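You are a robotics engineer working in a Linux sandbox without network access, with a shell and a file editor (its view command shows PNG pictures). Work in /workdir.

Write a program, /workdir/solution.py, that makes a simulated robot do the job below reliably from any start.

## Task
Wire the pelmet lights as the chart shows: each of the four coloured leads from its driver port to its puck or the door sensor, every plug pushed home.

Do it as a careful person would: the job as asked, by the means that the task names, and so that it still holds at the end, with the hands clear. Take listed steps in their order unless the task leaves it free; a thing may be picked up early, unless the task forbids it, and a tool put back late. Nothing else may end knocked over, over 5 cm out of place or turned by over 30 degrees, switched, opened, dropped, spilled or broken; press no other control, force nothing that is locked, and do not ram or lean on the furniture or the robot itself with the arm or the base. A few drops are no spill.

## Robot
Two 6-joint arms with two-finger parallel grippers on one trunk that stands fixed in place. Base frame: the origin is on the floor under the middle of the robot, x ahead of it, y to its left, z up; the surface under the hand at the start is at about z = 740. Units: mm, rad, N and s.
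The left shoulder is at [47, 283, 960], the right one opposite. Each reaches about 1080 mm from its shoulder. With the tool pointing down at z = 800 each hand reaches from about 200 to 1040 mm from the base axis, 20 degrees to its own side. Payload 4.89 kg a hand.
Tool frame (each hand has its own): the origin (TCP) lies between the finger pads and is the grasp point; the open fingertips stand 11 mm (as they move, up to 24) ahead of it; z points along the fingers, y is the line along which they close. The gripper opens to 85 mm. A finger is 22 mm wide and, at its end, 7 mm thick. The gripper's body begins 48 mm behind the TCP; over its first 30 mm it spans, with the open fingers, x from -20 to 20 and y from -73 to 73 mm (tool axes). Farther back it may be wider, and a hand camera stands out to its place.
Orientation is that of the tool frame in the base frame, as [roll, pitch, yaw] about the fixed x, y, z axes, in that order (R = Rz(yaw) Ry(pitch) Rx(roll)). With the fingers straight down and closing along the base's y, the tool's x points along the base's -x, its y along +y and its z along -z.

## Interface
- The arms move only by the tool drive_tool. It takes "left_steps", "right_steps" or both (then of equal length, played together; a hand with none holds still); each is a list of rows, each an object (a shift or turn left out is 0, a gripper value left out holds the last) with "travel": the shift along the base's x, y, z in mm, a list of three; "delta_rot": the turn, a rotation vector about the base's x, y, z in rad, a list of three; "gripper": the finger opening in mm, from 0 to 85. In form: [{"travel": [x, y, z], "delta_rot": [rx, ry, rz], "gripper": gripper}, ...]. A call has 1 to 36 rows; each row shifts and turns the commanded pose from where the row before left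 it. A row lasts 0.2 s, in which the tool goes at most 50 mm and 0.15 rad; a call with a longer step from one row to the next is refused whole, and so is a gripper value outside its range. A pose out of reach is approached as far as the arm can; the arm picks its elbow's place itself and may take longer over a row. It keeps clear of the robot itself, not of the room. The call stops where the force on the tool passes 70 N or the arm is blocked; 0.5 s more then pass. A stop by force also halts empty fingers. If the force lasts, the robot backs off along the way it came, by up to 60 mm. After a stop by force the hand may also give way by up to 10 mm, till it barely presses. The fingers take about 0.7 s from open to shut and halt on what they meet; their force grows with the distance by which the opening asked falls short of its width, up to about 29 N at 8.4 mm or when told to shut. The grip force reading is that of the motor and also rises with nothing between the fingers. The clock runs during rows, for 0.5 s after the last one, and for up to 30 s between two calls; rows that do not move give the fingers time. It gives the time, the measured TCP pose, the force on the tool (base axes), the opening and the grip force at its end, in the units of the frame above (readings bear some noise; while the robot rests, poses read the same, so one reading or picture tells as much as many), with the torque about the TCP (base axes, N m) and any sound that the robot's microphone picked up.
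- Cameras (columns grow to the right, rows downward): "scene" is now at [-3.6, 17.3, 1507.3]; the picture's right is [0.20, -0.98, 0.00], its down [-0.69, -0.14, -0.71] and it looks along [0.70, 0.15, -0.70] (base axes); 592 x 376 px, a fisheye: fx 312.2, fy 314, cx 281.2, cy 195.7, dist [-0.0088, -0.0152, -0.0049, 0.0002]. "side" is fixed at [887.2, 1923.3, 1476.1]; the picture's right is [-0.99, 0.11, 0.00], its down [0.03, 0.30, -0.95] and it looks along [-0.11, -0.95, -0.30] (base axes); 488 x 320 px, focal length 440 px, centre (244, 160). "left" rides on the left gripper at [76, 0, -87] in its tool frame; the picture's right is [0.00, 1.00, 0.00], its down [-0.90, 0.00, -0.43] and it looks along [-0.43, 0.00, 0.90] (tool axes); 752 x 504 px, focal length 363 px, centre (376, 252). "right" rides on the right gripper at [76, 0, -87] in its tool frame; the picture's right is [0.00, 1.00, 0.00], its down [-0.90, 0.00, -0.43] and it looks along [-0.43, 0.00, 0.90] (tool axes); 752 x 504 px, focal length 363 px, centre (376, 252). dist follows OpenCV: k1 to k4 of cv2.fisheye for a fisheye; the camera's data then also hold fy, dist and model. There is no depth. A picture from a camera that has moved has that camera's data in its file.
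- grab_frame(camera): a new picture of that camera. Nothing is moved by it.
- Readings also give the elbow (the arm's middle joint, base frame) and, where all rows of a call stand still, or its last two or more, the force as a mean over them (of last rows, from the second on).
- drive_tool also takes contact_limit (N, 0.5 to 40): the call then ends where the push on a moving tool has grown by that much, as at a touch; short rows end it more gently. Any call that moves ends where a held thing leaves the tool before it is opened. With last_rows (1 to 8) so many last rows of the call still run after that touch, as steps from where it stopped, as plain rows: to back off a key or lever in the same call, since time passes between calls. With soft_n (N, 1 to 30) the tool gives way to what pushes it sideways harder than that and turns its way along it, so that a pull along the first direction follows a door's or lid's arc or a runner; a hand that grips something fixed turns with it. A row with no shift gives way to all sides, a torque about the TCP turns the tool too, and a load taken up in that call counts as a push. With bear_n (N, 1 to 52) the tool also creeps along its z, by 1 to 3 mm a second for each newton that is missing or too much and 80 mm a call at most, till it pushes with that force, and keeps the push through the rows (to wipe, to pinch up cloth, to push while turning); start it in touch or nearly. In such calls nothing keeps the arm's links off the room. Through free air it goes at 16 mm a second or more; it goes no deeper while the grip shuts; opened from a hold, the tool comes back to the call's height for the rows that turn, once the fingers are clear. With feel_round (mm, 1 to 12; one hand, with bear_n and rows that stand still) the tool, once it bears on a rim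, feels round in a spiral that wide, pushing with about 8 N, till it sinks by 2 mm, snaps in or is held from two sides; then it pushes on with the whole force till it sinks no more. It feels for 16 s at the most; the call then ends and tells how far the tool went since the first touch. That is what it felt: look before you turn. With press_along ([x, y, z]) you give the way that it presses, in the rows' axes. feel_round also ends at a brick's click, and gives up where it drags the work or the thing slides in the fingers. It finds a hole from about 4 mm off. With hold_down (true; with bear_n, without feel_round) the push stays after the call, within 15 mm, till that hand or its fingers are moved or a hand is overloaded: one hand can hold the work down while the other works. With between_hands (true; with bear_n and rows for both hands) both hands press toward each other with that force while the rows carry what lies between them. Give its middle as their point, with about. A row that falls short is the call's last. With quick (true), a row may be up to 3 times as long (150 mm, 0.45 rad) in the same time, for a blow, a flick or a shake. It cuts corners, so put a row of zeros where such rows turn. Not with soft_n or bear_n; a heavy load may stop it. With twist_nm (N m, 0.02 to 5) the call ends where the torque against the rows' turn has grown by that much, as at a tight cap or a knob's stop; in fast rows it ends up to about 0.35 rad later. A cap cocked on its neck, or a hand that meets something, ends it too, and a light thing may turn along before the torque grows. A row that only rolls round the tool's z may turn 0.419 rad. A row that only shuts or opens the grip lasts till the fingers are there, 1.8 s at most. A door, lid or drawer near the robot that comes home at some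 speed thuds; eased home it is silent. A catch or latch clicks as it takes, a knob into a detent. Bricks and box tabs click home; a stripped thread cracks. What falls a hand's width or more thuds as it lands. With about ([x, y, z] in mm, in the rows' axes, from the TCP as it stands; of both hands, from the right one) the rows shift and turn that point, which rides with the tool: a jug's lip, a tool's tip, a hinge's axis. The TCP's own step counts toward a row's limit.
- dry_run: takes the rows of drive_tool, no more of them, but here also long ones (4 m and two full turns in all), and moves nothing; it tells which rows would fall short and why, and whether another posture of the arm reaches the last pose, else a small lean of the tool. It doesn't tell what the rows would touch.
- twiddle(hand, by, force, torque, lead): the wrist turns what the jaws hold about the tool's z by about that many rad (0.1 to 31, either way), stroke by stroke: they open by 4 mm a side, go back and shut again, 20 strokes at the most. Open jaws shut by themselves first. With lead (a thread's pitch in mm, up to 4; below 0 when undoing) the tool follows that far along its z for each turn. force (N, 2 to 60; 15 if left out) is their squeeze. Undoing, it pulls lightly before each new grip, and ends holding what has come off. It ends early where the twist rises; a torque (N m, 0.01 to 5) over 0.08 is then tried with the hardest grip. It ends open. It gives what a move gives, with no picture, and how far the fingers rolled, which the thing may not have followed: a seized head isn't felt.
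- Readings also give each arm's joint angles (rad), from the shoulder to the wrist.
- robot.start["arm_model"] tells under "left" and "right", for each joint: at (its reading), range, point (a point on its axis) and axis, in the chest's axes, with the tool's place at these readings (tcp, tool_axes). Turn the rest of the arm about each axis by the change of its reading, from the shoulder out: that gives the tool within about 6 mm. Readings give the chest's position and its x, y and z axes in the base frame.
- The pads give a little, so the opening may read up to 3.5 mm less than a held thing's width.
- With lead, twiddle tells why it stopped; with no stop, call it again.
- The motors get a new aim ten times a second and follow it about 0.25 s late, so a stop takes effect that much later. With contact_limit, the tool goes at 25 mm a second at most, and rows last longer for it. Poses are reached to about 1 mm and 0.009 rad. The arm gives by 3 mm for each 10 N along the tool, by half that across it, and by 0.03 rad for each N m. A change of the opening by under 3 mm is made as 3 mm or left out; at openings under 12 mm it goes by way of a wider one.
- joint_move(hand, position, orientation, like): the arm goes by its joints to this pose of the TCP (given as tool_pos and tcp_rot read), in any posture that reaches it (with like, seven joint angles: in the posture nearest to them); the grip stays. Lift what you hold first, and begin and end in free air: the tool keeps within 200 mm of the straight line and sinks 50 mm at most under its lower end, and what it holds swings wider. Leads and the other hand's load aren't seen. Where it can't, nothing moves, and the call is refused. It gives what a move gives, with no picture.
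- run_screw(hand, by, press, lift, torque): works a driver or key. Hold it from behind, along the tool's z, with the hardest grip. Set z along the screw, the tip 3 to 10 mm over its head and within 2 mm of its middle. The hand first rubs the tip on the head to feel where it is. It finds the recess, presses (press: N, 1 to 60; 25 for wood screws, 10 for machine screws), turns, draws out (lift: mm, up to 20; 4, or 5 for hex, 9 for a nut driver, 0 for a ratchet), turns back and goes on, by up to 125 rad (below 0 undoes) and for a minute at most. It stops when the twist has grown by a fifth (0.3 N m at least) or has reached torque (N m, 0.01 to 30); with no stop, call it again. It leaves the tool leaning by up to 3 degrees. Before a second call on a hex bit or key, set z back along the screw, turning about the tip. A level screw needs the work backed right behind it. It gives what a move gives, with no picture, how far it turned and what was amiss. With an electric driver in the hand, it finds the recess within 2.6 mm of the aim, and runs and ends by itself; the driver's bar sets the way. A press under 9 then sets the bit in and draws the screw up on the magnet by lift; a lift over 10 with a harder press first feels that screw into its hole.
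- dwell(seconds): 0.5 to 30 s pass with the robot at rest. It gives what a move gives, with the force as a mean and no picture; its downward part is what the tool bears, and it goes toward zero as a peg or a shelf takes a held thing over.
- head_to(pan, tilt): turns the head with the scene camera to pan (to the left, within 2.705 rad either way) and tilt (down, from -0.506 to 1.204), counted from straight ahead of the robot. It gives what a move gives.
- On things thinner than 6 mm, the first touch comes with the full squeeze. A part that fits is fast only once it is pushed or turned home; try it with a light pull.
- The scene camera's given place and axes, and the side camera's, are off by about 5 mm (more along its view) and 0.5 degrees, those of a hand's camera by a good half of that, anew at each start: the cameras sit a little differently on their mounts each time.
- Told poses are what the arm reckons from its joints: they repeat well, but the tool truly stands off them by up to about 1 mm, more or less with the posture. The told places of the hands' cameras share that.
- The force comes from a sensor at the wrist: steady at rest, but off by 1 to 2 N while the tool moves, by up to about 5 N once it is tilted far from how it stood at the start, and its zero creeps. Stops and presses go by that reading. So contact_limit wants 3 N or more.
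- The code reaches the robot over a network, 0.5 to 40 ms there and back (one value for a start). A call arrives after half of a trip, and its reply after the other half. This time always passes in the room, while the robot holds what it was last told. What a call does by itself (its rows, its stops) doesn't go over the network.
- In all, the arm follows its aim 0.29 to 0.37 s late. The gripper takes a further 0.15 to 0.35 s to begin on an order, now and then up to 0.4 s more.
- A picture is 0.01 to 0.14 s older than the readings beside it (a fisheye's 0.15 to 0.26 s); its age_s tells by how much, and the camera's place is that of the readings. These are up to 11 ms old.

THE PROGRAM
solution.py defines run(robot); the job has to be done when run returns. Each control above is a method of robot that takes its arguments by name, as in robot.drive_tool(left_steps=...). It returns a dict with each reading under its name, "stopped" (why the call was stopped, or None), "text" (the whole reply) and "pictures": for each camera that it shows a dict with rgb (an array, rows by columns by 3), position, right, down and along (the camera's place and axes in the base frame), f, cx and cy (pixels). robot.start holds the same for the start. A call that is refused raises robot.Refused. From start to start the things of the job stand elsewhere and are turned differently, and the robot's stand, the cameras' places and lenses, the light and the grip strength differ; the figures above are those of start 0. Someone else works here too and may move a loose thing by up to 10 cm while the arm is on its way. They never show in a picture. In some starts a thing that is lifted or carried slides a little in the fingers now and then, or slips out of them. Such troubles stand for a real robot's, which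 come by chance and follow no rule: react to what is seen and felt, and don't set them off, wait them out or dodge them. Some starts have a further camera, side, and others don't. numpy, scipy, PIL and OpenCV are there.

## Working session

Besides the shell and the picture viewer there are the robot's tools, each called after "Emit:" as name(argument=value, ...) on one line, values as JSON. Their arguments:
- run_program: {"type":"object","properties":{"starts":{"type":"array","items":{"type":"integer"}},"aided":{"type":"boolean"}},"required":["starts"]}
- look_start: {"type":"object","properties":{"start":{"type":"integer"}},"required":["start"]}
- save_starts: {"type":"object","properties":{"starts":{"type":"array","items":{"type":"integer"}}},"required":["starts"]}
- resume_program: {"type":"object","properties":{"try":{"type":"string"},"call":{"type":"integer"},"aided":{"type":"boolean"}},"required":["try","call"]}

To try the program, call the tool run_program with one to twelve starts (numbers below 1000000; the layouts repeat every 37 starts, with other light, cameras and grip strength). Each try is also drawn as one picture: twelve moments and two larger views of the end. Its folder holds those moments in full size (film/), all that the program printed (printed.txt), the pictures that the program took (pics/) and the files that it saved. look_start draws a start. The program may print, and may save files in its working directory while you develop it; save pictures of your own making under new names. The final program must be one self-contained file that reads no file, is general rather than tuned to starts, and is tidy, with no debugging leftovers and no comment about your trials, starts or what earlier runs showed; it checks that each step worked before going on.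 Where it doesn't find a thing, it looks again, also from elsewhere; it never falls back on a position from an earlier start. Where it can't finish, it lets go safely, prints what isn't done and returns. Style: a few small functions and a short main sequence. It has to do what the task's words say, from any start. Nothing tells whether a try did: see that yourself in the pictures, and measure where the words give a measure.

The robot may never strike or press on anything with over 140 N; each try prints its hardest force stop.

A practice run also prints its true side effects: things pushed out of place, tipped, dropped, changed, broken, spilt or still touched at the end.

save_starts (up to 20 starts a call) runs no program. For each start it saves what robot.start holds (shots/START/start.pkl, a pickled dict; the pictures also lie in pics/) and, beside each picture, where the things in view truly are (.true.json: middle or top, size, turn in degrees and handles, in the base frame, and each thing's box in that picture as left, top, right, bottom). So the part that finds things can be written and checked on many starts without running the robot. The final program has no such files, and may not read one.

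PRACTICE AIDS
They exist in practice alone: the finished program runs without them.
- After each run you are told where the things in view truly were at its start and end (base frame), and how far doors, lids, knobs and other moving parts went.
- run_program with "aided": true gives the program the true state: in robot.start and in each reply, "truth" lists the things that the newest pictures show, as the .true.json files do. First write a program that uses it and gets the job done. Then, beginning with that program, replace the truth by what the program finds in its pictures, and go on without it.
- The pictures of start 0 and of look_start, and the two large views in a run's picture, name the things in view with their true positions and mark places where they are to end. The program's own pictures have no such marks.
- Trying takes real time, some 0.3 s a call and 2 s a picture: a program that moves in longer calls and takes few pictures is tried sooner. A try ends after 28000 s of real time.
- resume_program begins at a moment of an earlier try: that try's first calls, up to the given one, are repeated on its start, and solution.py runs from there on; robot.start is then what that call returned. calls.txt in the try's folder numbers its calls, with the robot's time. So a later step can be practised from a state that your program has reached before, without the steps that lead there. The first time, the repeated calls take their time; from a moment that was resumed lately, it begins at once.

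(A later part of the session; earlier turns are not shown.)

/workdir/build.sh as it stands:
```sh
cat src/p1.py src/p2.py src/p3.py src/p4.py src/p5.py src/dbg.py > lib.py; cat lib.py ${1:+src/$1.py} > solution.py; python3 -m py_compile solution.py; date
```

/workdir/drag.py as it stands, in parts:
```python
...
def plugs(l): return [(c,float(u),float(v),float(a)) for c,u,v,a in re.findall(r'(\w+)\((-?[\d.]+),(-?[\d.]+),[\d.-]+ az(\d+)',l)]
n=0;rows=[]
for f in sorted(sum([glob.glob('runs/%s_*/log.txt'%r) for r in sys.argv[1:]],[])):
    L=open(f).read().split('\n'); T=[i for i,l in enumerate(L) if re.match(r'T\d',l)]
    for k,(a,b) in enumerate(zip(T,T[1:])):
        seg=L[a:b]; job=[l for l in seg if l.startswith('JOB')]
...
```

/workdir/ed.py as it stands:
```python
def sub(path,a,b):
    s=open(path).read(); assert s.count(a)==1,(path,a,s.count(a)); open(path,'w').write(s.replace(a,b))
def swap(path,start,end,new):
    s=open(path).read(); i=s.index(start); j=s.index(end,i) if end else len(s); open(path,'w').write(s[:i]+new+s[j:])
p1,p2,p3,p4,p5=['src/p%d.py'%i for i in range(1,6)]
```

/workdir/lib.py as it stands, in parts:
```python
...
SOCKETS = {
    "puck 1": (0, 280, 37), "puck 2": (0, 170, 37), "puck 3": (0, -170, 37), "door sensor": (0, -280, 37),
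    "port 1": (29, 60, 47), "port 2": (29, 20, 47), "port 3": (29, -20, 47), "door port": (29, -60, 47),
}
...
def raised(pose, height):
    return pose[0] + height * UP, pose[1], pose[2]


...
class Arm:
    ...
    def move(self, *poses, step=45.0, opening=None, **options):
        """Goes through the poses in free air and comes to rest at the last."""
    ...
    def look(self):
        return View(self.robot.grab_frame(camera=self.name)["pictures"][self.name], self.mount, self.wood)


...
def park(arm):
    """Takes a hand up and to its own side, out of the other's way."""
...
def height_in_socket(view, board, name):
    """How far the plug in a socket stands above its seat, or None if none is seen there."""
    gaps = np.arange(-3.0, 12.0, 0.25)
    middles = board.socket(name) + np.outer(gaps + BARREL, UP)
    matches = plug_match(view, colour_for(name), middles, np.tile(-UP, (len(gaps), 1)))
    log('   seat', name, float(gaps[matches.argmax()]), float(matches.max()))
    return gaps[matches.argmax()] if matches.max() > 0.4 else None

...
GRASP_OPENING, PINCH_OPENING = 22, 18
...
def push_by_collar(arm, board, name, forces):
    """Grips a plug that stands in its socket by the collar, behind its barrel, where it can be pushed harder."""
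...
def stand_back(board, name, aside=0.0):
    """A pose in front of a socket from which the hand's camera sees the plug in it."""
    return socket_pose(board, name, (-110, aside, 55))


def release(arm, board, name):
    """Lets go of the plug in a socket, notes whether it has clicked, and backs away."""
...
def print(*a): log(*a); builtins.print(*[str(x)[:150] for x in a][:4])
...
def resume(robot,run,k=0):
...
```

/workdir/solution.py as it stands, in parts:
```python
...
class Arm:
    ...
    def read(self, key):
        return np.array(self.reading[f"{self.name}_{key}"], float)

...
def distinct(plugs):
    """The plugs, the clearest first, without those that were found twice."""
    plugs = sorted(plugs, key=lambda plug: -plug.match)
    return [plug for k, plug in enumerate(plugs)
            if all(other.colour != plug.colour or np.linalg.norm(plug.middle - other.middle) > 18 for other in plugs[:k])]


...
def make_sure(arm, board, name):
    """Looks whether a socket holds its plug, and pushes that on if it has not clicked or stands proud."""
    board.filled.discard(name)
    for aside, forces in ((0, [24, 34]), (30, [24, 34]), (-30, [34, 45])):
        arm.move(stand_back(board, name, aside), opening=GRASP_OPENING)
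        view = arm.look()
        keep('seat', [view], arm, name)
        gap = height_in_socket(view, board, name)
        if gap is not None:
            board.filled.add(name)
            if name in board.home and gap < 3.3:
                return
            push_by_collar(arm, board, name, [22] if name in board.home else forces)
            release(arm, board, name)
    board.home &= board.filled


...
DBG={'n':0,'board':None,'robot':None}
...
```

```bash
cd /workdir; ls runs/038_start245; grep -n -A22 "JOB red" runs/038_start245/log.txt | head -90; tail -25 runs/038_start245/log.txt
```

```text
calls.txt
film
film.png
k001_survey.pkl
k002_survey.pkl
k003_close.pkl
k005_seat.pkl
k006_seat.pkl
k007_survey.pkl
k008_survey.pkl
k009_close.pkl
k011_seat.pkl
k012_survey.pkl
k013_survey.pkl
k014_close.pkl
k016_seat.pkl
k017_seat.pkl
k018_survey.pkl
k019_survey.pkl
k020_close.pkl
k022_seat.pkl
k023_survey.pkl
k024_survey.pkl
k025_close.pkl
k027_seat.pkl
k028_survey.pkl
k029_survey.pkl
k030_close.pkl
k032_seat.pkl
k033_survey.pkl
k034_survey.pkl
k035_close.pkl
k037_seat.pkl
k038_seat.pkl
k039_survey.pkl
k040_survey.pkl
k041_close.pkl
k043_seat.pkl
k044_seat.pkl
k045_seat.pkl
k046_seat.pkl
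k047_seat.pkl
k048_seat.pkl
k049_seat.pkl
k050_seat.pkl
k051_seat.pkl
k052_seat.pkl
log.txt
pics
printed.txt
s001_survey_0.jpg
s001_survey_1.jpg
s002_survey_0.jpg
s002_survey_1.jpg
s003_close_0.jpg
s003_close_1.jpg
s003_close_2.jpg
s004_down_left.jpg
s005_seat_0.jpg
s006_seat_0.jpg
s007_survey_0.jpg
s007_survey_1.jpg
s008_survey_0.jpg
s008_survey_1.jpg
s009_close_0.jpg
s009_close_1.jpg
s009_close_2.jpg
s010_down_left.jpg
s011_seat_0.jpg
s012_survey_0.jpg
s012_survey_1.jpg
s013_survey_0.jpg
s013_survey_1.jpg
s014_close_0.jpg
s014_close_1.jpg
s014_close_2.jpg
s015_down_right.jpg
s016_seat_0.jpg
s017_seat_0.jpg
s018_survey_0.jpg
s018_survey_1.jpg
s019_survey_0.jpg
s019_survey_1.jpg
s020_close_0.jpg
s020_close_1.jpg
s020_close_2.jpg
s021_down_right.jpg
s022_seat_0.jpg
s023_survey_0.jpg
s023_survey_1.jpg
s024_survey_0.jpg
s024_survey_1.jpg
s025_close_0.jpg
s025_close_1.jpg
s025_close_2.jpg
s026_down_right.jpg
s027_seat_0.jpg
s028_survey_0.jpg
s028_survey_1.jpg
s029_survey_0.jpg
s029_survey_1.jpg
s030_close_0.jpg
s030_close_1.jpg
s030_close_2.jpg
s031_down_left.jpg
s032_seat_0.jpg
s033_survey_0.jpg
s033_survey_1.jpg
s034_survey_0.jpg
s034_survey_1.jpg
s035_close_0.jpg
s035_close_1.jpg
s035_close_2.jpg
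s036_down_right.jpg
s037_seat_0.jpg
s038_seat_0.jpg
s039_survey_0.jpg
s039_survey_1.jpg
s040_survey_0.jpg
s040_survey_1.jpg
s041_close_0.jpg
s041_close_1.jpg
s041_close_2.jpg
s042_down_right.jpg
s043_seat_0.jpg
s044_seat_0.jpg
s045_seat_0.jpg
s046_seat_0.jpg
s047_seat_0.jpg
s048_seat_0.jpg
s049_seat_0.jpg
s050_seat_0.jpg
s051_seat_0.jpg
s052_seat_0.jpg
solution.py
116:JOB red door port first
117-close right red(-51.8,12.3,5.7 az86 p0 m0.90) awk 0 room 1.37 [780.23 582.53]
118-grip 12.40 [ 0.1 -0.6  0.7] [-0.4 -1.7  0.7]
119-top -0.34 9.10
120-peck 0 0 0.30 [-1.1 -2.1 10.8]
121-peck 2 0 -3.70 [-0.9 -1.9  6. ]
122-bear 18 817.90 12.60 
123-bear 18 816.70 17.40 
124-rock -0.03 815.70 16.90 
125-rock -0.03 815.00 15.30 
126-rock 0.13 817.10 15.60 
127-rock 0.06 818.30 15.50 
128-rock -0.12 815.40 14.70 
129-bear 0 815.80 -2.00 
130-bear 0 815.80 -0.70 
131-sunk -9.90 False
132-seat door port 4.00 0.89
133-collar 6.80
134-bear 24 834.00 19.60 snap
135-bear 0 834.40 -1.10 snap
136-seat door port -0.50 0.79
137-T641 [red(-73.4,-242.9,5.7 az240 p0 m0.93)]
138:JOB red door sensor second
139-close right red(-73.8,-242.9,5.7 az239 p0 m0.95) awk 0 room 1.37 [823.82 639.39]
140-grip 12.40 [ 0.3  0.1 -0. ] [-0.2 -0.5 -1.2]
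141-top -2.44 6.20
142-peck 0 0 -4.00 [-0.4 -1.2  5.2]
143-bear 18 807.00 16.60 
144-rock -0.02 806.60 15.70 
145-rock -0.02 806.10 17.00 
146-rock 0.09 804.70 8.70 
147-rock 0.06 805.10 7.50 
148-rock -0.12 802.50 7.30 
149-bear 0 802.70 -0.80 
150-sunk -10.90 False
151-seat door sensor 2.75 0.97
152-collar 6.40
153-bear 24 825.60 22.10 snap
154-bear 0 827.90 -2.60 snap
155-seat door sensor 2.25 0.96
156-seat puck 1 0.00 0.73
157-seat puck 2 -0.50 0.92
158-seat port 1 0.25 0.99
159-seat port 2 1.25 0.89
160-seat door sensor 2.50 0.97
grip 12.40 [ 0.3  0.1 -0. ] [-0.2 -0.5 -1.2]
top -2.44 6.20
peck 0 0 -4.00 [-0.4 -1.2  5.2]
bear 18 807.00 16.60 
rock -0.02 806.60 15.70 
rock -0.02 806.10 17.00 
rock 0.09 804.70 8.70 
rock 0.06 805.10 7.50 
rock -0.12 802.50 7.30 
bear 0 802.70 -0.80 
sunk -10.90 False
seat door sensor 2.75 0.97
collar 6.40
bear 24 825.60 22.10 snap
bear 0 827.90 -2.60 snap
seat door sensor 2.25 0.96
seat puck 1 0.00 0.73
seat puck 2 -0.50 0.92
seat port 1 0.25 0.99
seat port 2 1.25 0.89
seat door sensor 2.50 0.97
seat puck 3 -1.00 0.83
seat door port -0.50 0.91
seat port 3 -1.00 0.94
8 of 8 plugs are home.
```

```bash
cd /workdir; grep -h "seat" runs/03[68]_start*/log.txt | awk '{print $(NF-1), $NF}' | python3 -c "
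import sys,collections
c=collections.Counter()
for l in sys.stdin:
    g,m=map(float,l.split())
    if m>0.4: c[g]+=1
for g in sorted(c): print(g,c[g])
"; grep -n -i snap runs/038_start245/calls.txt | head -20; tail -5 runs/038_start245/calls.txt
```

```text
-1.75 1
-1.25 3
-1.0 10
-0.75 13
-0.5 32
-0.25 45
0.0 51
0.25 68
0.5 52
0.75 38
1.0 39
1.25 29
1.5 18
1.75 13
2.0 8
2.25 9
2.5 5
2.75 6
3.0 1
3.25 10
3.5 4
3.75 5
4.0 11
4.25 5
4.5 7
4.75 1
5.0 2
6.0 1
7.0 1
429 725.3 s drive_tool
430 725.3 s grab_frame
431 726.4 s drive_tool
432 726.4 s grab_frame
433 730.1 s drive_tool
```

```bash
cd /workdir; cat odd.py brief.py; cat runs/038_start245/printed.txt; ls runs/038_start245/film runs/038_start245/pics | head -40; for d in runs/038_start* runs/036_start*; do echo $d $(grep seat $d/log.txt | tail -8 | awk '{print $(NF-1)}'); done
```

```text
import sys,re,subprocess
for run in sys.argv[1:]:
    out=subprocess.run(['python3','brief.py',run],capture_output=True,text=True).stdout
    cur=''
    for l in out.split('\n'):
        if l.startswith('=='): cur=l[3:].replace('_start',':'); continue
        l=l.replace(' <8 of 8 plugs are home.>','')
        l=re.sub(r'( =-?[\d.]+/[\d.]+){8}$','',l)
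        s=re.search(r' s(-?[\d.]+)/([\d.]+)',l); t=re.search(r' t(-?[\d.]+)',l)
        odd=l.count('p(')>3 or '<' in l or 'b34' in l or 'LAY' in l or 'RAKE' in l or (s and (abs(float(s[1]))>4 or float(s[2])<0.33)) or (t and abs(float(t[1]))>2.8) or l.count('=')>2
        if odd: print(cur,l.replace(' b18','').replace(' r r r r r',' R')[:330])
import sys,re,glob
for d in sorted(glob.glob('runs/%s_*'%sys.argv[1])):
    print('==',d[5:]); line=''
    for l in open(d+'/log.txt'):
        l=l.strip(); w=l.split()
        if not w: continue
        if w[0]=='JOB': print(line); line=l[4:].replace('first','1st').replace('second','2nd')+':'
        elif w[0]=='close': line+=' '+w[1][0]+re.search(r'\(.*\)',l).group()+' awk'+re.search(r'awk (\d+)',l).group(1)
        elif w[0]=='slide': line+=' s%s/%s'%(w[1],w[2])
        elif w[0]=='peck': line+=' p(%s,%s)%.1f'%(w[1],w[2],float(w[3]))
        elif w[0]=='top': line+=' t%.1f'%float(w[1])
        elif w[0]=='rock': line+=' r'+('!' if 'snap' in l else '')
        elif w[0]=='bear': line+=(' b%s'%w[1]+('!' if 'snap' in l else '')) if w[1]!='0' else ''
        elif w[0]=='collar': line+=' COLLAR'+w[1][:3]
        elif w[0]=='seat': line+=' =%s/%s'%(w[-2],w[-1])
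        elif w[0]=='lay': line+=' LAY'+re.search(r'\(.*? az\d+',l).group()+')'
        elif w[0]=='RAKE': line+=' RAKE'
        elif w[0]=='grip': line+=' g'+w[1][:4]
        elif w[0] in('opt','pinch','true','sunk','sightings','residual') or re.match(r'T\d',w[0]): pass
        else: line+=' <'+l[:200]+'>'
    print(line)
8 of 8 plugs are home.
runs/038_start245/film:
00_0s.png
01_26s.png
02_58s.png
03_94s.png
04_128s.png
05_161s.png
06_221s.png
07_288s.png
08_370s.png
09_464s.png
10_605s.png
11_730s.png

runs/038_start245/pics:
000_left.json
000_left.png
000_right.json
000_right.png
000_scene.json
000_scene.png
000_side.json
000_side.png
001_left.json
001_left.png
002_right.json
002_right.png
007_left.json
007_left.png
010_left.json
010_left.png
012_left.json
012_left.png
014_left.json
014_left.png
017_left.json
017_left.png
019_left.json
019_left.png
023_right.json
runs/038_start236 2.00 1.75 1.25 1.00 0.00 0.50 -0.25 -0.25
runs/038_start237 0.50 2.00 0.00 0.25 1.50 -0.50 0.25 -0.50
runs/038_start238 0.75 0.25 1.25 0.25 1.25 0.00 1.75 -0.50
runs/038_start239 1.50 1.25 -0.25 0.00 0.00 -0.50 0.25 -0.75
runs/038_start240 0.25 0.25 -0.25 -0.25 -0.50 -0.25 2.50 0.25
runs/038_start242 1.50 0.75 -0.25 0.25 1.00 -0.50 1.00 -0.50
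runs/038_start244 0.50 0.25 0.25 0.75 -0.75 -1.25 0.25 0.25
runs/038_start245 0.00 -0.50 0.25 1.25 2.50 -1.00 -0.50 -1.00
runs/038_start246 0.50 1.00 1.25 0.75 0.50 -0.50 0.25 -0.25
runs/038_start248 0.75 1.25 0.75 -0.25 0.25 0.25 1.25 0.25
runs/038_start249 0.50 0.50 0.25 1.00 0.25 -0.50 0.00 1.25
runs/038_start250 1.00 1.00 0.75 2.00 0.00 1.00 0.25 -0.50
runs/036_start222 0.75 0.25 1.25 0.25 1.00 -1.25 -0.75 -0.25
runs/036_start225 1.00 1.25 1.00 0.75 0.50 -1.00 -0.50 0.25
runs/036_start226 0.75 1.00 1.00 1.00 0.00 -0.75 0.00 1.00
runs/036_start227 1.00 0.50 1.25 1.25 1.00 1.00 1.50 -0.25
runs/036_start228 0.75 1.50 0.75 1.75 1.50 -0.25 0.50 0.00
runs/036_start229 0.25 -0.50 1.00 -1.00 0.00 0.50 -0.25 -1.00
runs/036_start230 -0.25 0.25 1.00 0.75 1.50 0.50 0.50 -0.50
runs/036_start231 1.50 1.75 0.50 1.25 1.00 0.00 0.50 0.25
runs/036_start232 1.25 1.25 0.75 1.50 1.75 -0.25 0.00 -0.50
runs/036_start234 0.25 -0.25 0.50 0.25 2.00 0.50 -0.50 0.75
runs/036_start291 1.50 1.50 0.50 1.00 1.25 1.25 0.25 1.25
runs/036_start328 -0.50 -0.25 -0.25 0.75 0.25 0.50 -0.25 0.25
```

View /workdir/runs/038_start245/s044_seat_0.jpg

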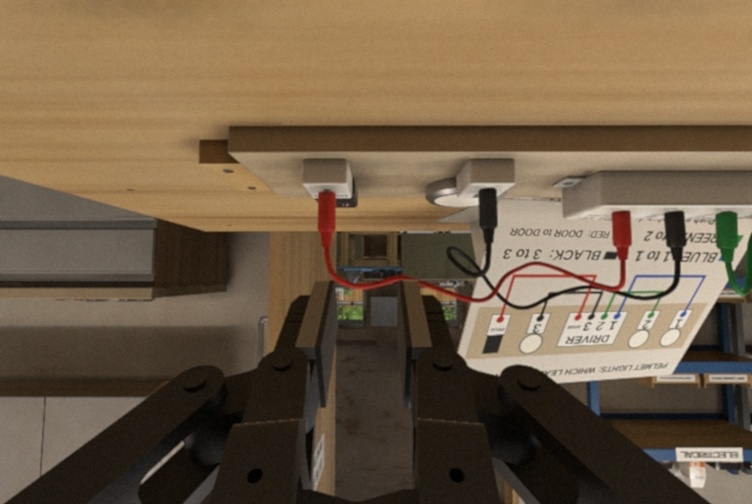

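```bash
cd /workdir; cat > src/exp9.py <<'EOF'

def run(robot):
    arms, board = resume(robot, '038_start245', -1)
    board.filled = set(SOCKETS); board.home = set(SOCKETS)
    arm = arms[1]; name = 'door sensor'
    def tr():
        r = robot.grab_frame(camera='right')
        builtins.print([(t['name'], t['centre'], t.get('tilt')) for t in r.get('truth') or [] if 'red' in t['name'] and 'plug' in t['name']])
    arm.move(raised(stand_back(board, name), 120))
    for forces in ([22], [24, 34], [34, 45]):
        arm.move(stand_back(board, name, 0), opening=GRASP_OPENING)
        builtins.print('gap', height_in_socket(arm.look(), board, name)); tr()
        push_by_collar(arm, board, name, forces)
        builtins.print(forces, arm.heard.strip())
        release(arm, board, name)
    arm.move(stand_back(board, name, 0), opening=GRASP_OPENING)
    builtins.print('gap', height_in_socket(arm.look(), board, name)); tr()
    park(arm)
EOF
sh build.sh exp9
```

```text
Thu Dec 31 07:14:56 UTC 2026
```

Emit:
resume_program(try="038_start245", call=433, aided=true)

```text
start 245: the program ran to its end; ended at 810 s after 56 calls; force stops 0; side effects: none; picture: runs/039_start245/film.png
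truly, at the start (base frame, mm): blue lighting lead middle [628.0, -320.0, 743.0]; blue lead plug middle [643.0, -155.0, 746.0], turned -7.0 degrees; blue lead plug middle [605.0, -485.0, 746.0], turned 174.0 degrees; green lighting lead middle [707.0, 85.0, 743.0]; green lead plug middle [648.0, -71.0, 746.0], turned 170.0 degrees; green lead plug middle [706.0, 256.0, 746.0], turned -10.0 degrees; black lighting lead middle [694.0, 243.0, 743.0]; black lead plug middle [664.0, 79.0, 746.0], turned 171.0 degrees; black lead plug middle [716.0, 407.0, 746.0], turned -9.0 degrees; red lighting lead middle [716.0, -213.0, 743.0]; red lead plug middle [723.0, -44.0, 746.0], turned -4.0 degrees; red lead plug middle [700.0, -381.0, 746.0], turned 176.0 degrees
truly, at the end (base frame, mm): blue lighting lead middle [815.0, 101.0, 832.0]; blue lead plug middle [775.0, 219.0, 790.0], turned -148.0 degrees; blue lead plug middle [803.0, 0.0, 801.0], turned 178.0 degrees; green lighting lead middle [820.0, 57.0, 811.0]; green lead plug middle [803.0, -41.0, 801.0], turned -14.0 degrees; green lead plug middle [775.0, 110.0, 790.0], turned -3.0 degrees; black lighting lead middle [825.0, -178.0, 837.0]; black lead plug middle [774.0, -230.0, 790.0], turned 176.0 degrees; black lead plug middle [803.0, -80.0, 800.0], turned -125.0 degrees; red lighting lead middle [814.0, -223.0, 835.0]; red lead plug middle [803.0, -120.0, 798.0], turned 7.0 degrees; red lead plug middle [774.0, -340.0, 788.0], turned -49.0 degrees
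gap 2.25
[('red lead plug', [803.0, -120.0, 798.0], 0), ('red lead plug', [774.0, -340.0, 790.0], 0)]
[22] 
gap 0.0
[('red lead plug', [803.0, -120.0, 798.0], 0), ('red lead plug', [774.0, -340.0, 788.0], 1)]
[24, 34] 
gap 0.0
[('red lead plug', [803.0, -120.0, 798.0], 0), ('red lead plug', [774.0, -340.0, 788.0], 1)]
[34, 45] 
gap 0.75
[('red lead plug', [803.0, -120.0, 798.0], 0), ('red lead plug', [774.0, -340.0, 788.0], 1)]
```

```bash
cd /workdir; python3 - <<'EOF'
from ed import *
sub(p4,"for aside, forces in ((0, [24, 34]), (30, [24, 34]), (-30, [34, 45])):","for aside, leeway, forces in ((0, 1.7, [24, 34]), (30, 2.1, [24, 34]), (-30, 3.3, [34, 45])):")
sub(p4,"if name in board.home and gap < 3.3:","if name in board.home and gap < leeway:")
sub(p3,"""    return [plug for k, plug in enumerate(plugs)
            if all(other.colour != plug.colour or np.linalg.norm(plug.middle - other.middle) > 18 for other in plugs[:k])]""",
"""    return [plug for k, plug in enumerate(plugs) if all(
        other.colour != plug.colour or np.linalg.norm(plug.middle - other.middle) > 18 for other in plugs[:k])]""")
EOF
cat > final.py <<'EOF'
import re
heads={2:'The board',3:'Seeing the leads',4:'Handling a plug',5:'Choosing what to do next'}
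parts=[]
for i in range(1,6):
    lines=[l for l in open('src/p%d.py'%i).read().split('\n') if not re.match(r'\s*(log\(|snap\(|keep\(|DBG\.)',l)]
    s='\n'.join(lines).strip('\n')
    parts.append(s)
open('solution.py','w').write('\n\n\n'.join(parts)+'\n')
EOF
python3 final.py; python3 -m py_compile solution.py; wc -l solution.py; awk 'length>120{print FILENAME": "FNR}' solution.py; grep -n "log(\|snap(\|keep(\|DBG\|open(" solution.py
python3 - <<'EOF'
import ast,collections,builtins
src=open('/workdir/solution.py').read(); t=ast.parse(src)
names=collections.Counter(n.id for n in ast.walk(t) if isinstance(n,ast.Name) and isinstance(n.ctx,ast.Load))
attrs=collections.Counter(n.attr for n in ast.walk(t) if isinstance(n,ast.Attribute) and isinstance(n.ctx,ast.Load))
top=set()
for n in t.body:
    if isinstance(n,(ast.FunctionDef,ast.ClassDef)): top.add(n.name)
    elif isinstance(n,ast.Assign):
        for m in ast.walk(n):
            if isinstance(m,ast.Name) and isinstance(m.ctx,ast.Store): top.add(m.id)
    elif isinstance(n,(ast.Import,ast.ImportFrom)):
        for a in n.names: top.add(a.asname or a.name)
print('unused top',[n for n in top if not names[n]])
for c in t.body:
    if isinstance(c,ast.ClassDef):
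        print(c.name,[f.name for f in c.body if isinstance(f,ast.FunctionDef) and not attrs[f.name] and f.name!='__init__'])
for f in ast.walk(t):
    if isinstance(f,ast.FunctionDef):
        st={n.id for n in ast.walk(f) if isinstance(n,ast.Name) and isinstance(n.ctx,ast.Store)}|{a.arg for g in ast.walk(f) if isinstance(g,ast.arguments) for a in g.args+[x for x in (g.vararg,g.kwarg) if x]}|{h.name for h in ast.walk(f) if isinstance(h,ast.ExceptHandler) and h.name}|{g.name for g in ast.walk(f) if isinstance(g,ast.FunctionDef) and g is not f}
        ld={n.id for n in ast.walk(f) if isinstance(n,ast.Name) and isinstance(n.ctx,ast.Load)}
        un=[x for x in st-ld if x not in('_','self')]
        und=[x for x in ld-st-top if not hasattr(builtins,x)]
        if un or und: print(f.name,'unused',un,'undef',und)
EOF
```

```text
983 solution.py
368:    r, g, b = np.moveaxis(np.log((smooth + 8) / (wood + 8)).astype(np.float32), -1, 0)
unused top ['run']
Trouble []
View []
Arm []
Board []
Plug []
Job []
move unused [] undef ['opening', 'step']
errors unused [] undef ['sightings', 'spread']
cost unused [] undef ['tried', 'pieces', 'arms', 'pairs']
```

```bash
cd /workdir; mkdir -p old/src_run040; cp src/p?.py old/src_run040/; cp solution.py old/solution_run040.py
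```

```text
(no output)
```

Emit:
run_program(starts=[395,396,397,398,399,400,401,402,403,404,405,406])

```text
start 395: the program ran to its end; ended at 905 s after 529 calls; force stops 0; side effects: none; picture: runs/040_start395/film.png
truly, at the start (base frame, mm): blue lighting lead middle [812.0, -433.0, 743.0]; blue lead plug middle [833.0, -269.0, 746.0], turned -6.0 degrees; blue lead plug middle [780.0, -596.0, 746.0], turned 171.0 degrees; green lighting lead middle [812.0, 73.0, 744.0]; green lead plug middle [783.0, -91.0, 746.0], turned -9.0 degrees; green lead plug middle [830.0, 236.0, 746.0], turned 175.0 degrees; black lighting lead middle [772.0, 108.0, 744.0]; black lead plug middle [829.0, -47.0, 747.0], turned -139.0 degrees; black lead plug middle [708.0, 259.0, 746.0], turned 20.0 degrees; red lighting lead middle [802.0, -336.0, 744.0]; red lead plug middle [799.0, -166.0, 746.0], turned 0.0 degrees; red lead plug middle [797.0, -505.0, 747.0], turned -157.0 degrees
truly, at the end (base frame, mm): blue lighting lead middle [912.0, 51.0, 834.0]; blue lead plug middle [903.0, -50.0, 800.0], turned -179.0 degrees; green lighting lead middle [922.0, -6.0, 821.0]; green lead plug middle [904.0, -90.0, 800.0], turned 71.0 degrees; green lead plug middle [874.0, 60.0, 790.0], turned -169.0 degrees; black lighting lead middle [896.0, -185.0, 807.0]; black lead plug middle [875.0, -280.0, 790.0], turned -52.0 degrees; black lead plug middle [902.0, -129.0, 803.0], turned 8.0 degrees; red lighting lead middle [912.0, -274.0, 840.0]; red lead plug middle [903.0, -170.0, 798.0], turned 2.0 degrees
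8 of 8 plugs are home.

start 396: the program ran to its end; ended at 713 s after 421 calls; force stops 0; side effects: none; picture: runs/040_start396/film.png
truly, at the start (base frame, mm): blue lighting lead middle [615.0, -139.0, 743.0]; blue lead plug middle [625.0, 27.0, 746.0], turned -5.0 degrees; blue lead plug middle [596.0, -305.0, 746.0], turned 175.0 degrees; green lighting lead middle [725.0, 246.0, 743.0]; green lead plug middle [724.0, 80.0, 746.0], turned 176.0 degrees; green lead plug middle [747.0, 412.0, 746.0], turned -4.0 degrees; black lighting lead middle [668.0, 321.0, 743.0]; black lead plug middle [671.0, 155.0, 746.0], turned -177.0 degrees; black lead plug middle [656.0, 487.0, 746.0], turned 2.0 degrees; red lighting lead middle [724.0, -203.0, 743.0]; red lead plug middle [703.0, -35.0, 746.0], turned 6.0 degrees; red lead plug middle [737.0, -370.0, 746.0], turned -174.0 degrees
truly, at the end (base frame, mm): blue lighting lead middle [812.0, 201.0, 832.0]; blue lead plug middle [803.0, 100.0, 800.0], turned 176.0 degrees; green lighting lead middle [829.0, 123.0, 849.0]; green lead plug middle [804.0, 60.0, 800.0], turned -171.0 degrees; green lead plug middle [774.0, 210.0, 790.0], turned 2.0 degrees; black lighting lead middle [805.0, -36.0, 817.0]; black lead plug middle [775.0, -130.0, 790.0], turned -54.0 degrees; black lead plug middle [803.0, 20.0, 800.0], turned 9.0 degrees; red lighting lead middle [814.0, -141.0, 841.0]; red lead plug middle [803.0, -20.0, 798.0], turned -124.0 degrees; red lead plug middle [774.0, -240.0, 788.0], turned -177.0 degrees
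8 of 8 plugs are home.

start 397: the program ran to its end; ended at 717 s after 403 calls; force stops 0; side effects: none; picture: runs/040_start397/film.png
truly, at the start (base frame, mm): blue lighting lead middle [666.0, -282.0, 743.0]; blue lead plug middle [665.0, -115.0, 746.0], turned -1.0 degrees; blue lead plug middle [659.0, -448.0, 746.0], turned 179.0 degrees; green lighting lead middle [696.0, 221.0, 743.0]; green lead plug middle [675.0, 56.0, 746.0], turned 174.0 degrees; green lead plug middle [709.0, 387.0, 746.0], turned -6.0 degrees; black lighting lead middle [643.0, 180.0, 743.0]; black lead plug middle [625.0, 14.0, 746.0], turned 175.0 degrees; black lead plug middle [652.0, 345.0, 746.0], turned -5.0 degrees; red lighting lead middle [722.0, -287.0, 743.0]; red lead plug middle [726.0, -117.0, 746.0], turned 4.0 degrees; red lead plug middle [752.0, -453.0, 746.0], turned -176.0 degrees
truly, at the end (base frame, mm): blue lighting lead middle [810.0, 151.0, 833.0]; blue lead plug middle [803.0, 50.0, 800.0], turned -177.0 degrees; green lighting lead middle [831.0, 74.0, 833.0]; green lead plug middle [803.0, 10.0, 801.0], turned -179.0 degrees; green lead plug middle [774.0, 160.0, 790.0], turned -133.0 degrees; black lighting lead middle [825.0, -121.0, 848.0]; black lead plug middle [775.0, -180.0, 791.0], turned -176.0 degrees; black lead plug middle [804.0, -30.0, 801.0], turned -127.0 degrees; red lighting lead middle [816.0, -179.0, 847.0]; red lead plug middle [803.0, -70.0, 798.0], turned -12.0 degrees; red lead plug middle [774.0, -290.0, 788.0], turned -179.0 degrees
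8 of 8 plugs are home.

start 398: the program ran to its end; ended at 762 s after 457 calls; force stops 0; side effects: none; picture: runs/040_start398/film.png
truly, at the start (base frame, mm): blue lighting lead middle [769.0, -367.0, 743.0]; blue lead plug middle [762.0, -200.0, 746.0], turned 4.0 degrees; green lighting lead middle [735.0, 74.0, 743.0]; green lead plug middle [745.0, -93.0, 746.0], turned -175.0 degrees; green lead plug middle [717.0, 239.0, 746.0], turned 4.0 degrees; black lighting lead middle [746.0, 194.0, 743.0]; black lead plug middle [721.0, 29.0, 746.0], turned -53.0 degrees; black lead plug middle [761.0, 359.0, 746.0], turned -7.0 degrees; red lighting lead middle [801.0, -293.0, 743.0]; red lead plug middle [803.0, -124.0, 746.0], turned -2.0 degrees; red lead plug middle [790.0, -461.0, 746.0], turned 178.0 degrees
truly, at the end (base frame, mm): blue lighting lead middle [914.0, 107.0, 839.0]; blue lead plug middle [903.0, 0.0, 800.0], turned 179.0 degrees; green lighting lead middle [905.0, 22.0, 829.0]; green lead plug middle [903.0, -40.0, 800.0], turned 176.0 degrees; green lead plug middle [875.0, 109.0, 790.0], turned -126.0 degrees; black lighting lead middle [923.0, -176.0, 842.0]; black lead plug middle [874.0, -230.0, 790.0], turned -176.0 degrees; black lead plug middle [904.0, -80.0, 800.0], turned -124.0 degrees; red lighting lead middle [917.0, -241.0, 842.0]; red lead plug middle [903.0, -120.0, 799.0], turned -116.0 degrees
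8 of 8 plugs are home.

start 399: the program ran to its end; ended at 745 s after 429 calls; force stops 0; side effects: none; picture: runs/040_start399/film.png
truly, at the start (base frame, mm): blue lighting lead middle [584.0, -231.0, 743.0]; blue lead plug middle [569.0, -65.0, 746.0], turned 4.0 degrees; blue lead plug middle [590.0, -397.0, 746.0], turned -176.0 degrees; green lighting lead middle [652.0, 171.0, 743.0]; green lead plug middle [629.0, 6.0, 746.0], turned 174.0 degrees; green lead plug middle [659.0, 337.0, 746.0], turned -5.0 degrees; black lighting lead middle [639.0, 253.0, 744.0]; black lead plug middle [638.0, 86.0, 746.0], turned 176.0 degrees; black lead plug middle [662.0, 418.0, 746.0], turned -4.0 degrees; red lighting lead middle [698.0, -358.0, 743.0]; red lead plug middle [677.0, -190.0, 746.0], turned 10.0 degrees; red lead plug middle [732.0, -523.0, 746.0], turned -171.0 degrees
truly, at the end (base frame, mm): blue lighting lead middle [765.0, 119.0, 839.0]; blue lead plug middle [753.0, 0.0, 800.0], turned -72.0 degrees; green lighting lead middle [761.0, 66.0, 831.0]; green lead plug middle [753.0, -40.0, 800.0], turned -33.0 degrees; green lead plug middle [724.0, 110.0, 790.0], turned 16.0 degrees; black lighting lead middle [773.0, -168.0, 853.0]; black lead plug middle [724.0, -230.0, 791.0], turned -176.0 degrees; black lead plug middle [753.0, -80.0, 800.0], turned -59.0 degrees; red lighting lead middle [763.0, -237.0, 846.0]; red lead plug middle [753.0, -120.0, 798.0], turned -60.0 degrees; red lead plug middle [724.0, -340.0, 788.0], turned 180.0 degrees
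8 of 8 plugs are home.

start 400: the program ran to its end; ended at 817 s after 479 calls; force stops 0; side effects: none; picture: runs/040_start400/film.png
truly, at the start (base frame, mm): blue lighting lead middle [739.0, -298.0, 748.0]; blue lead plug middle [737.0, -132.0, 746.0], turned -2.0 degrees; blue lead plug middle [727.0, -464.0, 746.0], turned 178.0 degrees; green lighting lead middle [692.0, 85.0, 744.0]; green lead plug middle [666.0, -77.0, 746.0], turned 171.0 degrees; green lead plug middle [705.0, 246.0, 747.0], turned -33.0 degrees; black lighting lead middle [717.0, 163.0, 743.0]; black lead plug middle [725.0, -4.0, 746.0], turned -176.0 degrees; black lead plug middle [701.0, 328.0, 746.0], turned 4.0 degrees; red lighting lead middle [685.0, -367.0, 743.0]; red lead plug middle [681.0, -199.0, 746.0], turned 0.0 degrees; red lead plug middle [680.0, -536.0, 746.0], turned -180.0 degrees
truly, at the end (base frame, mm): blue lighting lead middle [810.0, 51.0, 829.0]; blue lead plug middle [804.0, -50.0, 800.0], turned -178.0 degrees; green lighting lead middle [832.0, -25.0, 834.0]; green lead plug middle [803.0, -90.0, 801.0], turned 178.0 degrees; green lead plug middle [774.0, 60.0, 790.0], turned -129.0 degrees; black lighting lead middle [820.0, -230.0, 837.0]; black lead plug middle [774.0, -280.0, 790.0], turned -180.0 degrees; black lead plug middle [803.0, -130.0, 800.0], turned -145.0 degrees; red lighting lead middle [817.0, -291.0, 840.0]; red lead plug middle [803.0, -170.0, 798.0], turned -139.0 degrees; red lead plug middle [774.0, -390.0, 788.0], turned -179.0 degrees
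8 of 8 plugs are home.

start 401: the program ran to its end; ended at 759 s after 461 calls; force stops 0; side effects: none; picture: runs/040_start401/film.png
truly, at the start (base frame, mm): blue lighting lead middle [554.0, -166.0, 745.0]; blue lead plug middle [526.0, -2.0, 746.0], turned -170.0 degrees; blue lead plug middle [607.0, -324.0, 746.0], turned 22.0 degrees; green lighting lead middle [706.0, 294.0, 743.0]; green lead plug middle [666.0, 130.0, 746.0], turned 159.0 degrees; green lead plug middle [786.0, 440.0, 746.0], turned -21.0 degrees; black lighting lead middle [602.0, 244.0, 743.0]; black lead plug middle [571.0, 80.0, 746.0], turned 171.0 degrees; black lead plug middle [624.0, 409.0, 746.0], turned -9.0 degrees; red lighting lead middle [606.0, -209.0, 743.0]; red lead plug middle [640.0, -44.0, 746.0], turned -12.0 degrees; red lead plug middle [560.0, -371.0, 746.0], turned 166.0 degrees
truly, at the end (base frame, mm): blue lighting lead middle [725.0, 161.0, 833.0]; blue lead plug middle [753.0, 50.0, 800.0], turned -11.0 degrees; green lighting lead middle [775.0, 71.0, 855.0]; green lead plug middle [753.0, 10.0, 800.0], turned 177.0 degrees; green lead plug middle [725.0, 160.0, 790.0], turned -35.0 degrees; black lighting lead middle [777.0, -127.0, 836.0]; black lead plug middle [724.0, -180.0, 791.0], turned 171.0 degrees; black lead plug middle [753.0, -30.0, 800.0], turned -124.0 degrees; red lighting lead middle [761.0, -193.0, 837.0]; red lead plug middle [753.0, -70.0, 798.0], turned -167.0 degrees; red lead plug middle [724.0, -290.0, 788.0], turned 179.0 degrees
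8 of 8 plugs are home.

start 402: the program ran to its end; ended at 838 s after 490 calls; force stops 0; side effects: none; picture: runs/040_start402/film.png
truly, at the start (base frame, mm): blue lighting lead middle [670.0, -371.0, 748.0]; blue lead plug middle [611.0, -214.0, 746.0], turned 20.0 degrees; blue lead plug middle [722.0, -528.0, 746.0], turned -160.0 degrees; green lighting lead middle [680.0, 131.0, 743.0]; green lead plug middle [657.0, -34.0, 746.0], turned 168.0 degrees; green lead plug middle [725.0, 291.0, 746.0], turned -12.0 degrees; black lighting lead middle [616.0, 150.0, 743.0]; black lead plug middle [602.0, -16.0, 746.0], turned 177.0 degrees; black lead plug middle [622.0, 316.0, 746.0], turned -3.0 degrees; red lighting lead middle [686.0, -255.0, 743.0]; red lead plug middle [695.0, -86.0, 746.0], turned -4.0 degrees; red lead plug middle [671.0, -422.0, 746.0], turned 175.0 degrees
truly, at the end (base frame, mm): blue lighting lead middle [764.0, 69.0, 832.0]; blue lead plug middle [753.0, -50.0, 800.0], turned -49.0 degrees; green lighting lead middle [778.0, -24.0, 851.0]; green lead plug middle [754.0, -90.0, 800.0], turned 174.0 degrees; green lead plug middle [724.0, 60.0, 790.0], turned 4.0 degrees; black lighting lead middle [779.0, -226.0, 840.0]; black lead plug middle [724.0, -280.0, 791.0], turned -176.0 degrees; black lead plug middle [754.0, -130.0, 800.0], turned -128.0 degrees; red lighting lead middle [760.0, -294.0, 840.0]; red lead plug middle [753.0, -170.0, 799.0], turned -170.0 degrees; red lead plug middle [724.0, -390.0, 788.0], turned 178.0 degrees
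8 of 8 plugs are home.

start 403: the program ran to its end; ended at 673 s after 389 calls; force stops 0; side effects: none; picture: runs/040_start403/film.png
truly, at the start (base frame, mm): blue lighting lead middle [756.0, -122.0, 743.0]; blue lead plug middle [768.0, 43.0, 746.0], turned -2.0 degrees; blue lead plug middle [751.0, -289.0, 746.0], turned 177.0 degrees; green lighting lead middle [824.0, 288.0, 743.0]; green lead plug middle [830.0, 121.0, 746.0], turned -177.0 degrees; green lead plug middle [811.0, 453.0, 746.0], turned 3.0 degrees; black lighting lead middle [761.0, 296.0, 743.0]; black lead plug middle [781.0, 130.0, 746.0], turned -172.0 degrees; black lead plug middle [734.0, 460.0, 746.0], turned 8.0 degrees; red lighting lead middle [758.0, -48.0, 746.0]; red lead plug middle [746.0, 121.0, 746.0], turned 3.0 degrees; red lead plug middle [766.0, -216.0, 746.0], turned -177.0 degrees
truly, at the end (base frame, mm): blue lighting lead middle [922.0, 256.0, 836.0]; blue lead plug middle [903.0, 150.0, 800.0], turned 175.0 degrees; green lighting lead middle [923.0, 208.0, 841.0]; green lead plug middle [904.0, 109.0, 801.0], turned -10.0 degrees; green lead plug middle [874.0, 260.0, 790.0], turned 6.0 degrees; black lighting lead middle [895.0, 6.0, 809.0]; black lead plug middle [874.0, -80.0, 790.0], turned -52.0 degrees; black lead plug middle [904.0, 70.0, 801.0], turned -4.0 degrees; red lighting lead middle [913.0, -74.0, 838.0]; red lead plug middle [903.0, 30.0, 798.0], turned 6.0 degrees; red lead plug middle [874.0, -190.0, 788.0], turned -33.0 degrees
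8 of 8 plugs are home.

start 404: the program ran to its end; ended at 738 s after 429 calls; force stops 0; side effects: none; picture: runs/040_start404/film.png
truly, at the start (base frame, mm): blue lighting lead middle [708.0, -202.0, 743.0]; blue lead plug middle [702.0, -36.0, 746.0], turned 1.0 degrees; blue lead plug middle [707.0, -369.0, 746.0], turned -179.0 degrees; green lighting lead middle [764.0, 214.0, 743.0]; green lead plug middle [753.0, 47.0, 746.0], turned 177.0 degrees; green lead plug middle [768.0, 379.0, 746.0], turned -2.0 degrees; black lighting lead middle [793.0, 347.0, 746.0]; black lead plug middle [795.0, 180.0, 746.0], turned 178.0 degrees; black lead plug middle [808.0, 512.0, 746.0], turned 175.0 degrees; red lighting lead middle [769.0, -162.0, 743.0]; red lead plug middle [741.0, -328.0, 746.0], turned 172.0 degrees
truly, at the end (base frame, mm): blue lighting lead middle [864.0, 201.0, 831.0]; blue lead plug middle [853.0, 100.0, 800.0], turned -180.0 degrees; green lighting lead middle [856.0, 123.0, 827.0]; green lead plug middle [853.0, 60.0, 800.0], turned -176.0 degrees; green lead plug middle [825.0, 210.0, 790.0], turned -126.0 degrees; black lighting lead middle [870.0, -52.0, 853.0]; black lead plug middle [824.0, -131.0, 790.0], turned -119.0 degrees; black lead plug middle [853.0, 20.0, 801.0], turned -2.0 degrees; red lighting lead middle [863.0, -143.0, 840.0]; red lead plug middle [853.0, -20.0, 798.0], turned -148.0 degrees; red lead plug middle [824.0, -240.0, 788.0], turned -178.0 degrees
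8 of 8 plugs are home.

start 405: the program ran to its end; ended at 719 s after 396 calls; force stops 0; side effects: none; picture: runs/040_start405/film.png
truly, at the start (base frame, mm): blue lighting lead middle [668.0, -348.0, 743.0]; blue lead plug middle [660.0, -182.0, 746.0], turned 1.0 degrees; blue lead plug middle [669.0, -515.0, 746.0], turned -178.0 degrees; green lighting lead middle [715.0, 193.0, 744.0]; green lead plug middle [743.0, 29.0, 746.0], turned 12.0 degrees; green lead plug middle [678.0, 355.0, 746.0], turned -169.0 degrees; black lighting lead middle [720.0, 140.0, 743.0]; black lead plug middle [681.0, -22.0, 746.0], turned 168.0 degrees; black lead plug middle [746.0, 305.0, 746.0], turned -12.0 degrees; red lighting lead middle [710.0, -272.0, 743.0]; red lead plug middle [708.0, -103.0, 746.0], turned -1.0 degrees; red lead plug middle [705.0, -440.0, 746.0], turned 180.0 degrees
truly, at the end (base frame, mm): blue lighting lead middle [814.0, 101.0, 831.0]; blue lead plug middle [804.0, 0.0, 800.0], turned 173.0 degrees; green lighting lead middle [826.0, 56.0, 837.0]; green lead plug middle [803.0, -41.0, 801.0], turned -11.0 degrees; green lead plug middle [774.0, 110.0, 790.0], turned -7.0 degrees; black lighting lead middle [823.0, -174.0, 843.0]; black lead plug middle [774.0, -230.0, 790.0], turned -180.0 degrees; black lead plug middle [803.0, -80.0, 800.0], turned -136.0 degrees; red lighting lead middle [819.0, -227.0, 840.0]; red lead plug middle [803.0, -120.0, 798.0], turned -1.0 degrees; red lead plug middle [774.0, -340.0, 788.0], turned -81.0 degrees
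8 of 8 plugs are home.

start 406: the program ran to its end; ended at 777 s after 451 calls; force stops 0; side effects: none; picture: runs/040_start406/film.png
truly, at the start (base frame, mm): blue lighting lead middle [699.0, -113.0, 744.0]; blue lead plug middle [740.0, 48.0, 746.0], turned -14.0 degrees; blue lead plug middle [659.0, -274.0, 746.0], turned 166.0 degrees; green lighting lead middle [718.0, 291.0, 743.0]; green lead plug middle [704.0, 125.0, 746.0], turned 176.0 degrees; green lead plug middle [725.0, 457.0, 746.0], turned -4.0 degrees; black lighting lead middle [667.0, 229.0, 743.0]; black lead plug middle [659.0, 62.0, 746.0], turned 179.0 degrees; black lead plug middle [668.0, 394.0, 746.0], turned -2.0 degrees; red lighting lead middle [742.0, -259.0, 743.0]; red lead plug middle [727.0, -90.0, 746.0], turned 11.0 degrees; red lead plug middle [794.0, -420.0, 746.0], turned -169.0 degrees
truly, at the end (base frame, mm): blue lighting lead middle [814.0, 202.0, 833.0]; blue lead plug middle [803.0, 100.0, 800.0], turned -177.0 degrees; green lighting lead middle [828.0, 155.0, 838.0]; green lead plug middle [803.0, 60.0, 800.0], turned -32.0 degrees; green lead plug middle [774.0, 210.0, 790.0], turned -1.0 degrees; black lighting lead middle [823.0, -75.0, 844.0]; black lead plug middle [774.0, -130.0, 790.0], turned -179.0 degrees; black lead plug middle [802.0, 20.0, 800.0], turned -135.0 degrees; red lighting lead middle [819.0, -133.0, 846.0]; red lead plug middle [803.0, -20.0, 798.0], turned -9.0 degrees; red lead plug middle [774.0, -240.0, 788.0], turned 176.0 degrees
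8 of 8 plugs are home.
```

```bash
cd /workdir; ls runs/040_start395; cat runs/040_start395/printed.txt; tail -130 runs/040_start395/calls.txt | awk '{printf "%s:%s:%s ", $1,$2,substr($4,1,1)}'; echo; ls runs/040_start395/pics | grep png | tail -30 | tr '\n' ' '
```

```text
calls.txt
film
film.png
pics
printed.txt
solution.py
8 of 8 plugs are home.
400:697.9:g 401:700.4:d 402:700.4:g 403:703.2:d 404:705.2:d 405:706.5:d 406:707.7:d 407:714.0:d 408:715.1:d 409:716.7:d 410:717.9:d 411:719.8:d 412:723.2:d 413:726.5:d 414:726.5:g 415:727.8:d 416:727.8:g 417:731.0:d 418:734.1:d 419:734.1:g 420:735.6:d 421:735.6:g 422:738.0:d 423:740.7:d 424:740.7:g 425:742.9:d 426:742.9:g 427:745.4:d 428:745.4:g 429:749.0:d 430:751.0:d 431:752.2:d 432:753.7:d 433:761.5:d 434:767.2:d 435:769.6:d 436:770.8:d 437:771.9:d 438:772.9:d 439:773.9:d 440:775.0:d 441:776.0:d 442:777.0:d 443:778.7:d 444:779.7:d 445:781.5:d 446:783.0:d 447:784.2:d 448:785.5:d 449:786.9:d 450:788.1:d 451:788.1:g 452:792.2:d 453:795.4:d 454:795.4:g 455:796.7:d 456:796.7:g 457:800.0:d 458:803.8:d 459:803.8:g 460:805.4:d 461:805.4:g 462:807.9:d 463:811.1:d 464:811.1:g 465:813.4:d 466:813.4:g 467:815.8:d 468:815.8:g 469:818.2:d 470:820.2:d 471:821.5:d 472:822.9:d 473:827.2:d 474:830.2:d 475:831.4:d 476:832.5:d 477:833.5:d 478:834.5:d 479:835.6:d 480:837.2:d 481:838.2:d 482:840.1:d 483:841.9:d 484:842.9:d 485:844.8:d 486:846.6:d 487:847.6:d 488:849.5:d 489:850.9:d 490:851.7:d 491:852.8:d 492:853.8:d 493:855.4:d 494:856.5:d 495:857.9:d 496:859.5:d 497:860.8:d 498:862.2:d 499:863.5:d 500:863.5:g 501:866.7:d 502:868.0:d 503:870.2:d 504:872.0:d 505:873.2:d 506:874.7:d 507:875.9:d 508:875.9:g 509:879.8:d 510:882.6:d 511:884.1:d 512:884.1:g 513:885.5:d 514:885.5:g 515:887.0:d 516:887.0:g 517:888.1:d 518:888.1:g 519:892.5:d 520:895.3:d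 521:896.8:d 522:896.8:g 523:898.3:d 524:898.3:g 525:899.7:d 526:899.7:g 527:901.7:d 528:901.7:g 529:905.3:d 
439_right.png 441_right.png 444_left.png 446_left.png 448_left.png 461_left.png 463_left.png 466_right.png 468_right.png 471_left.png 473_left.png 475_left.png 499_left.png 502_left.png 504_left.png 508_right.png 510_right.png 513_right.png 515_right.png 517_right.png 550_right.png 558_right.png 562_left.png 564_left.png 566_left.png 568_left.png 573_right.png 575_right.png 577_right.png 579_right.png 
```

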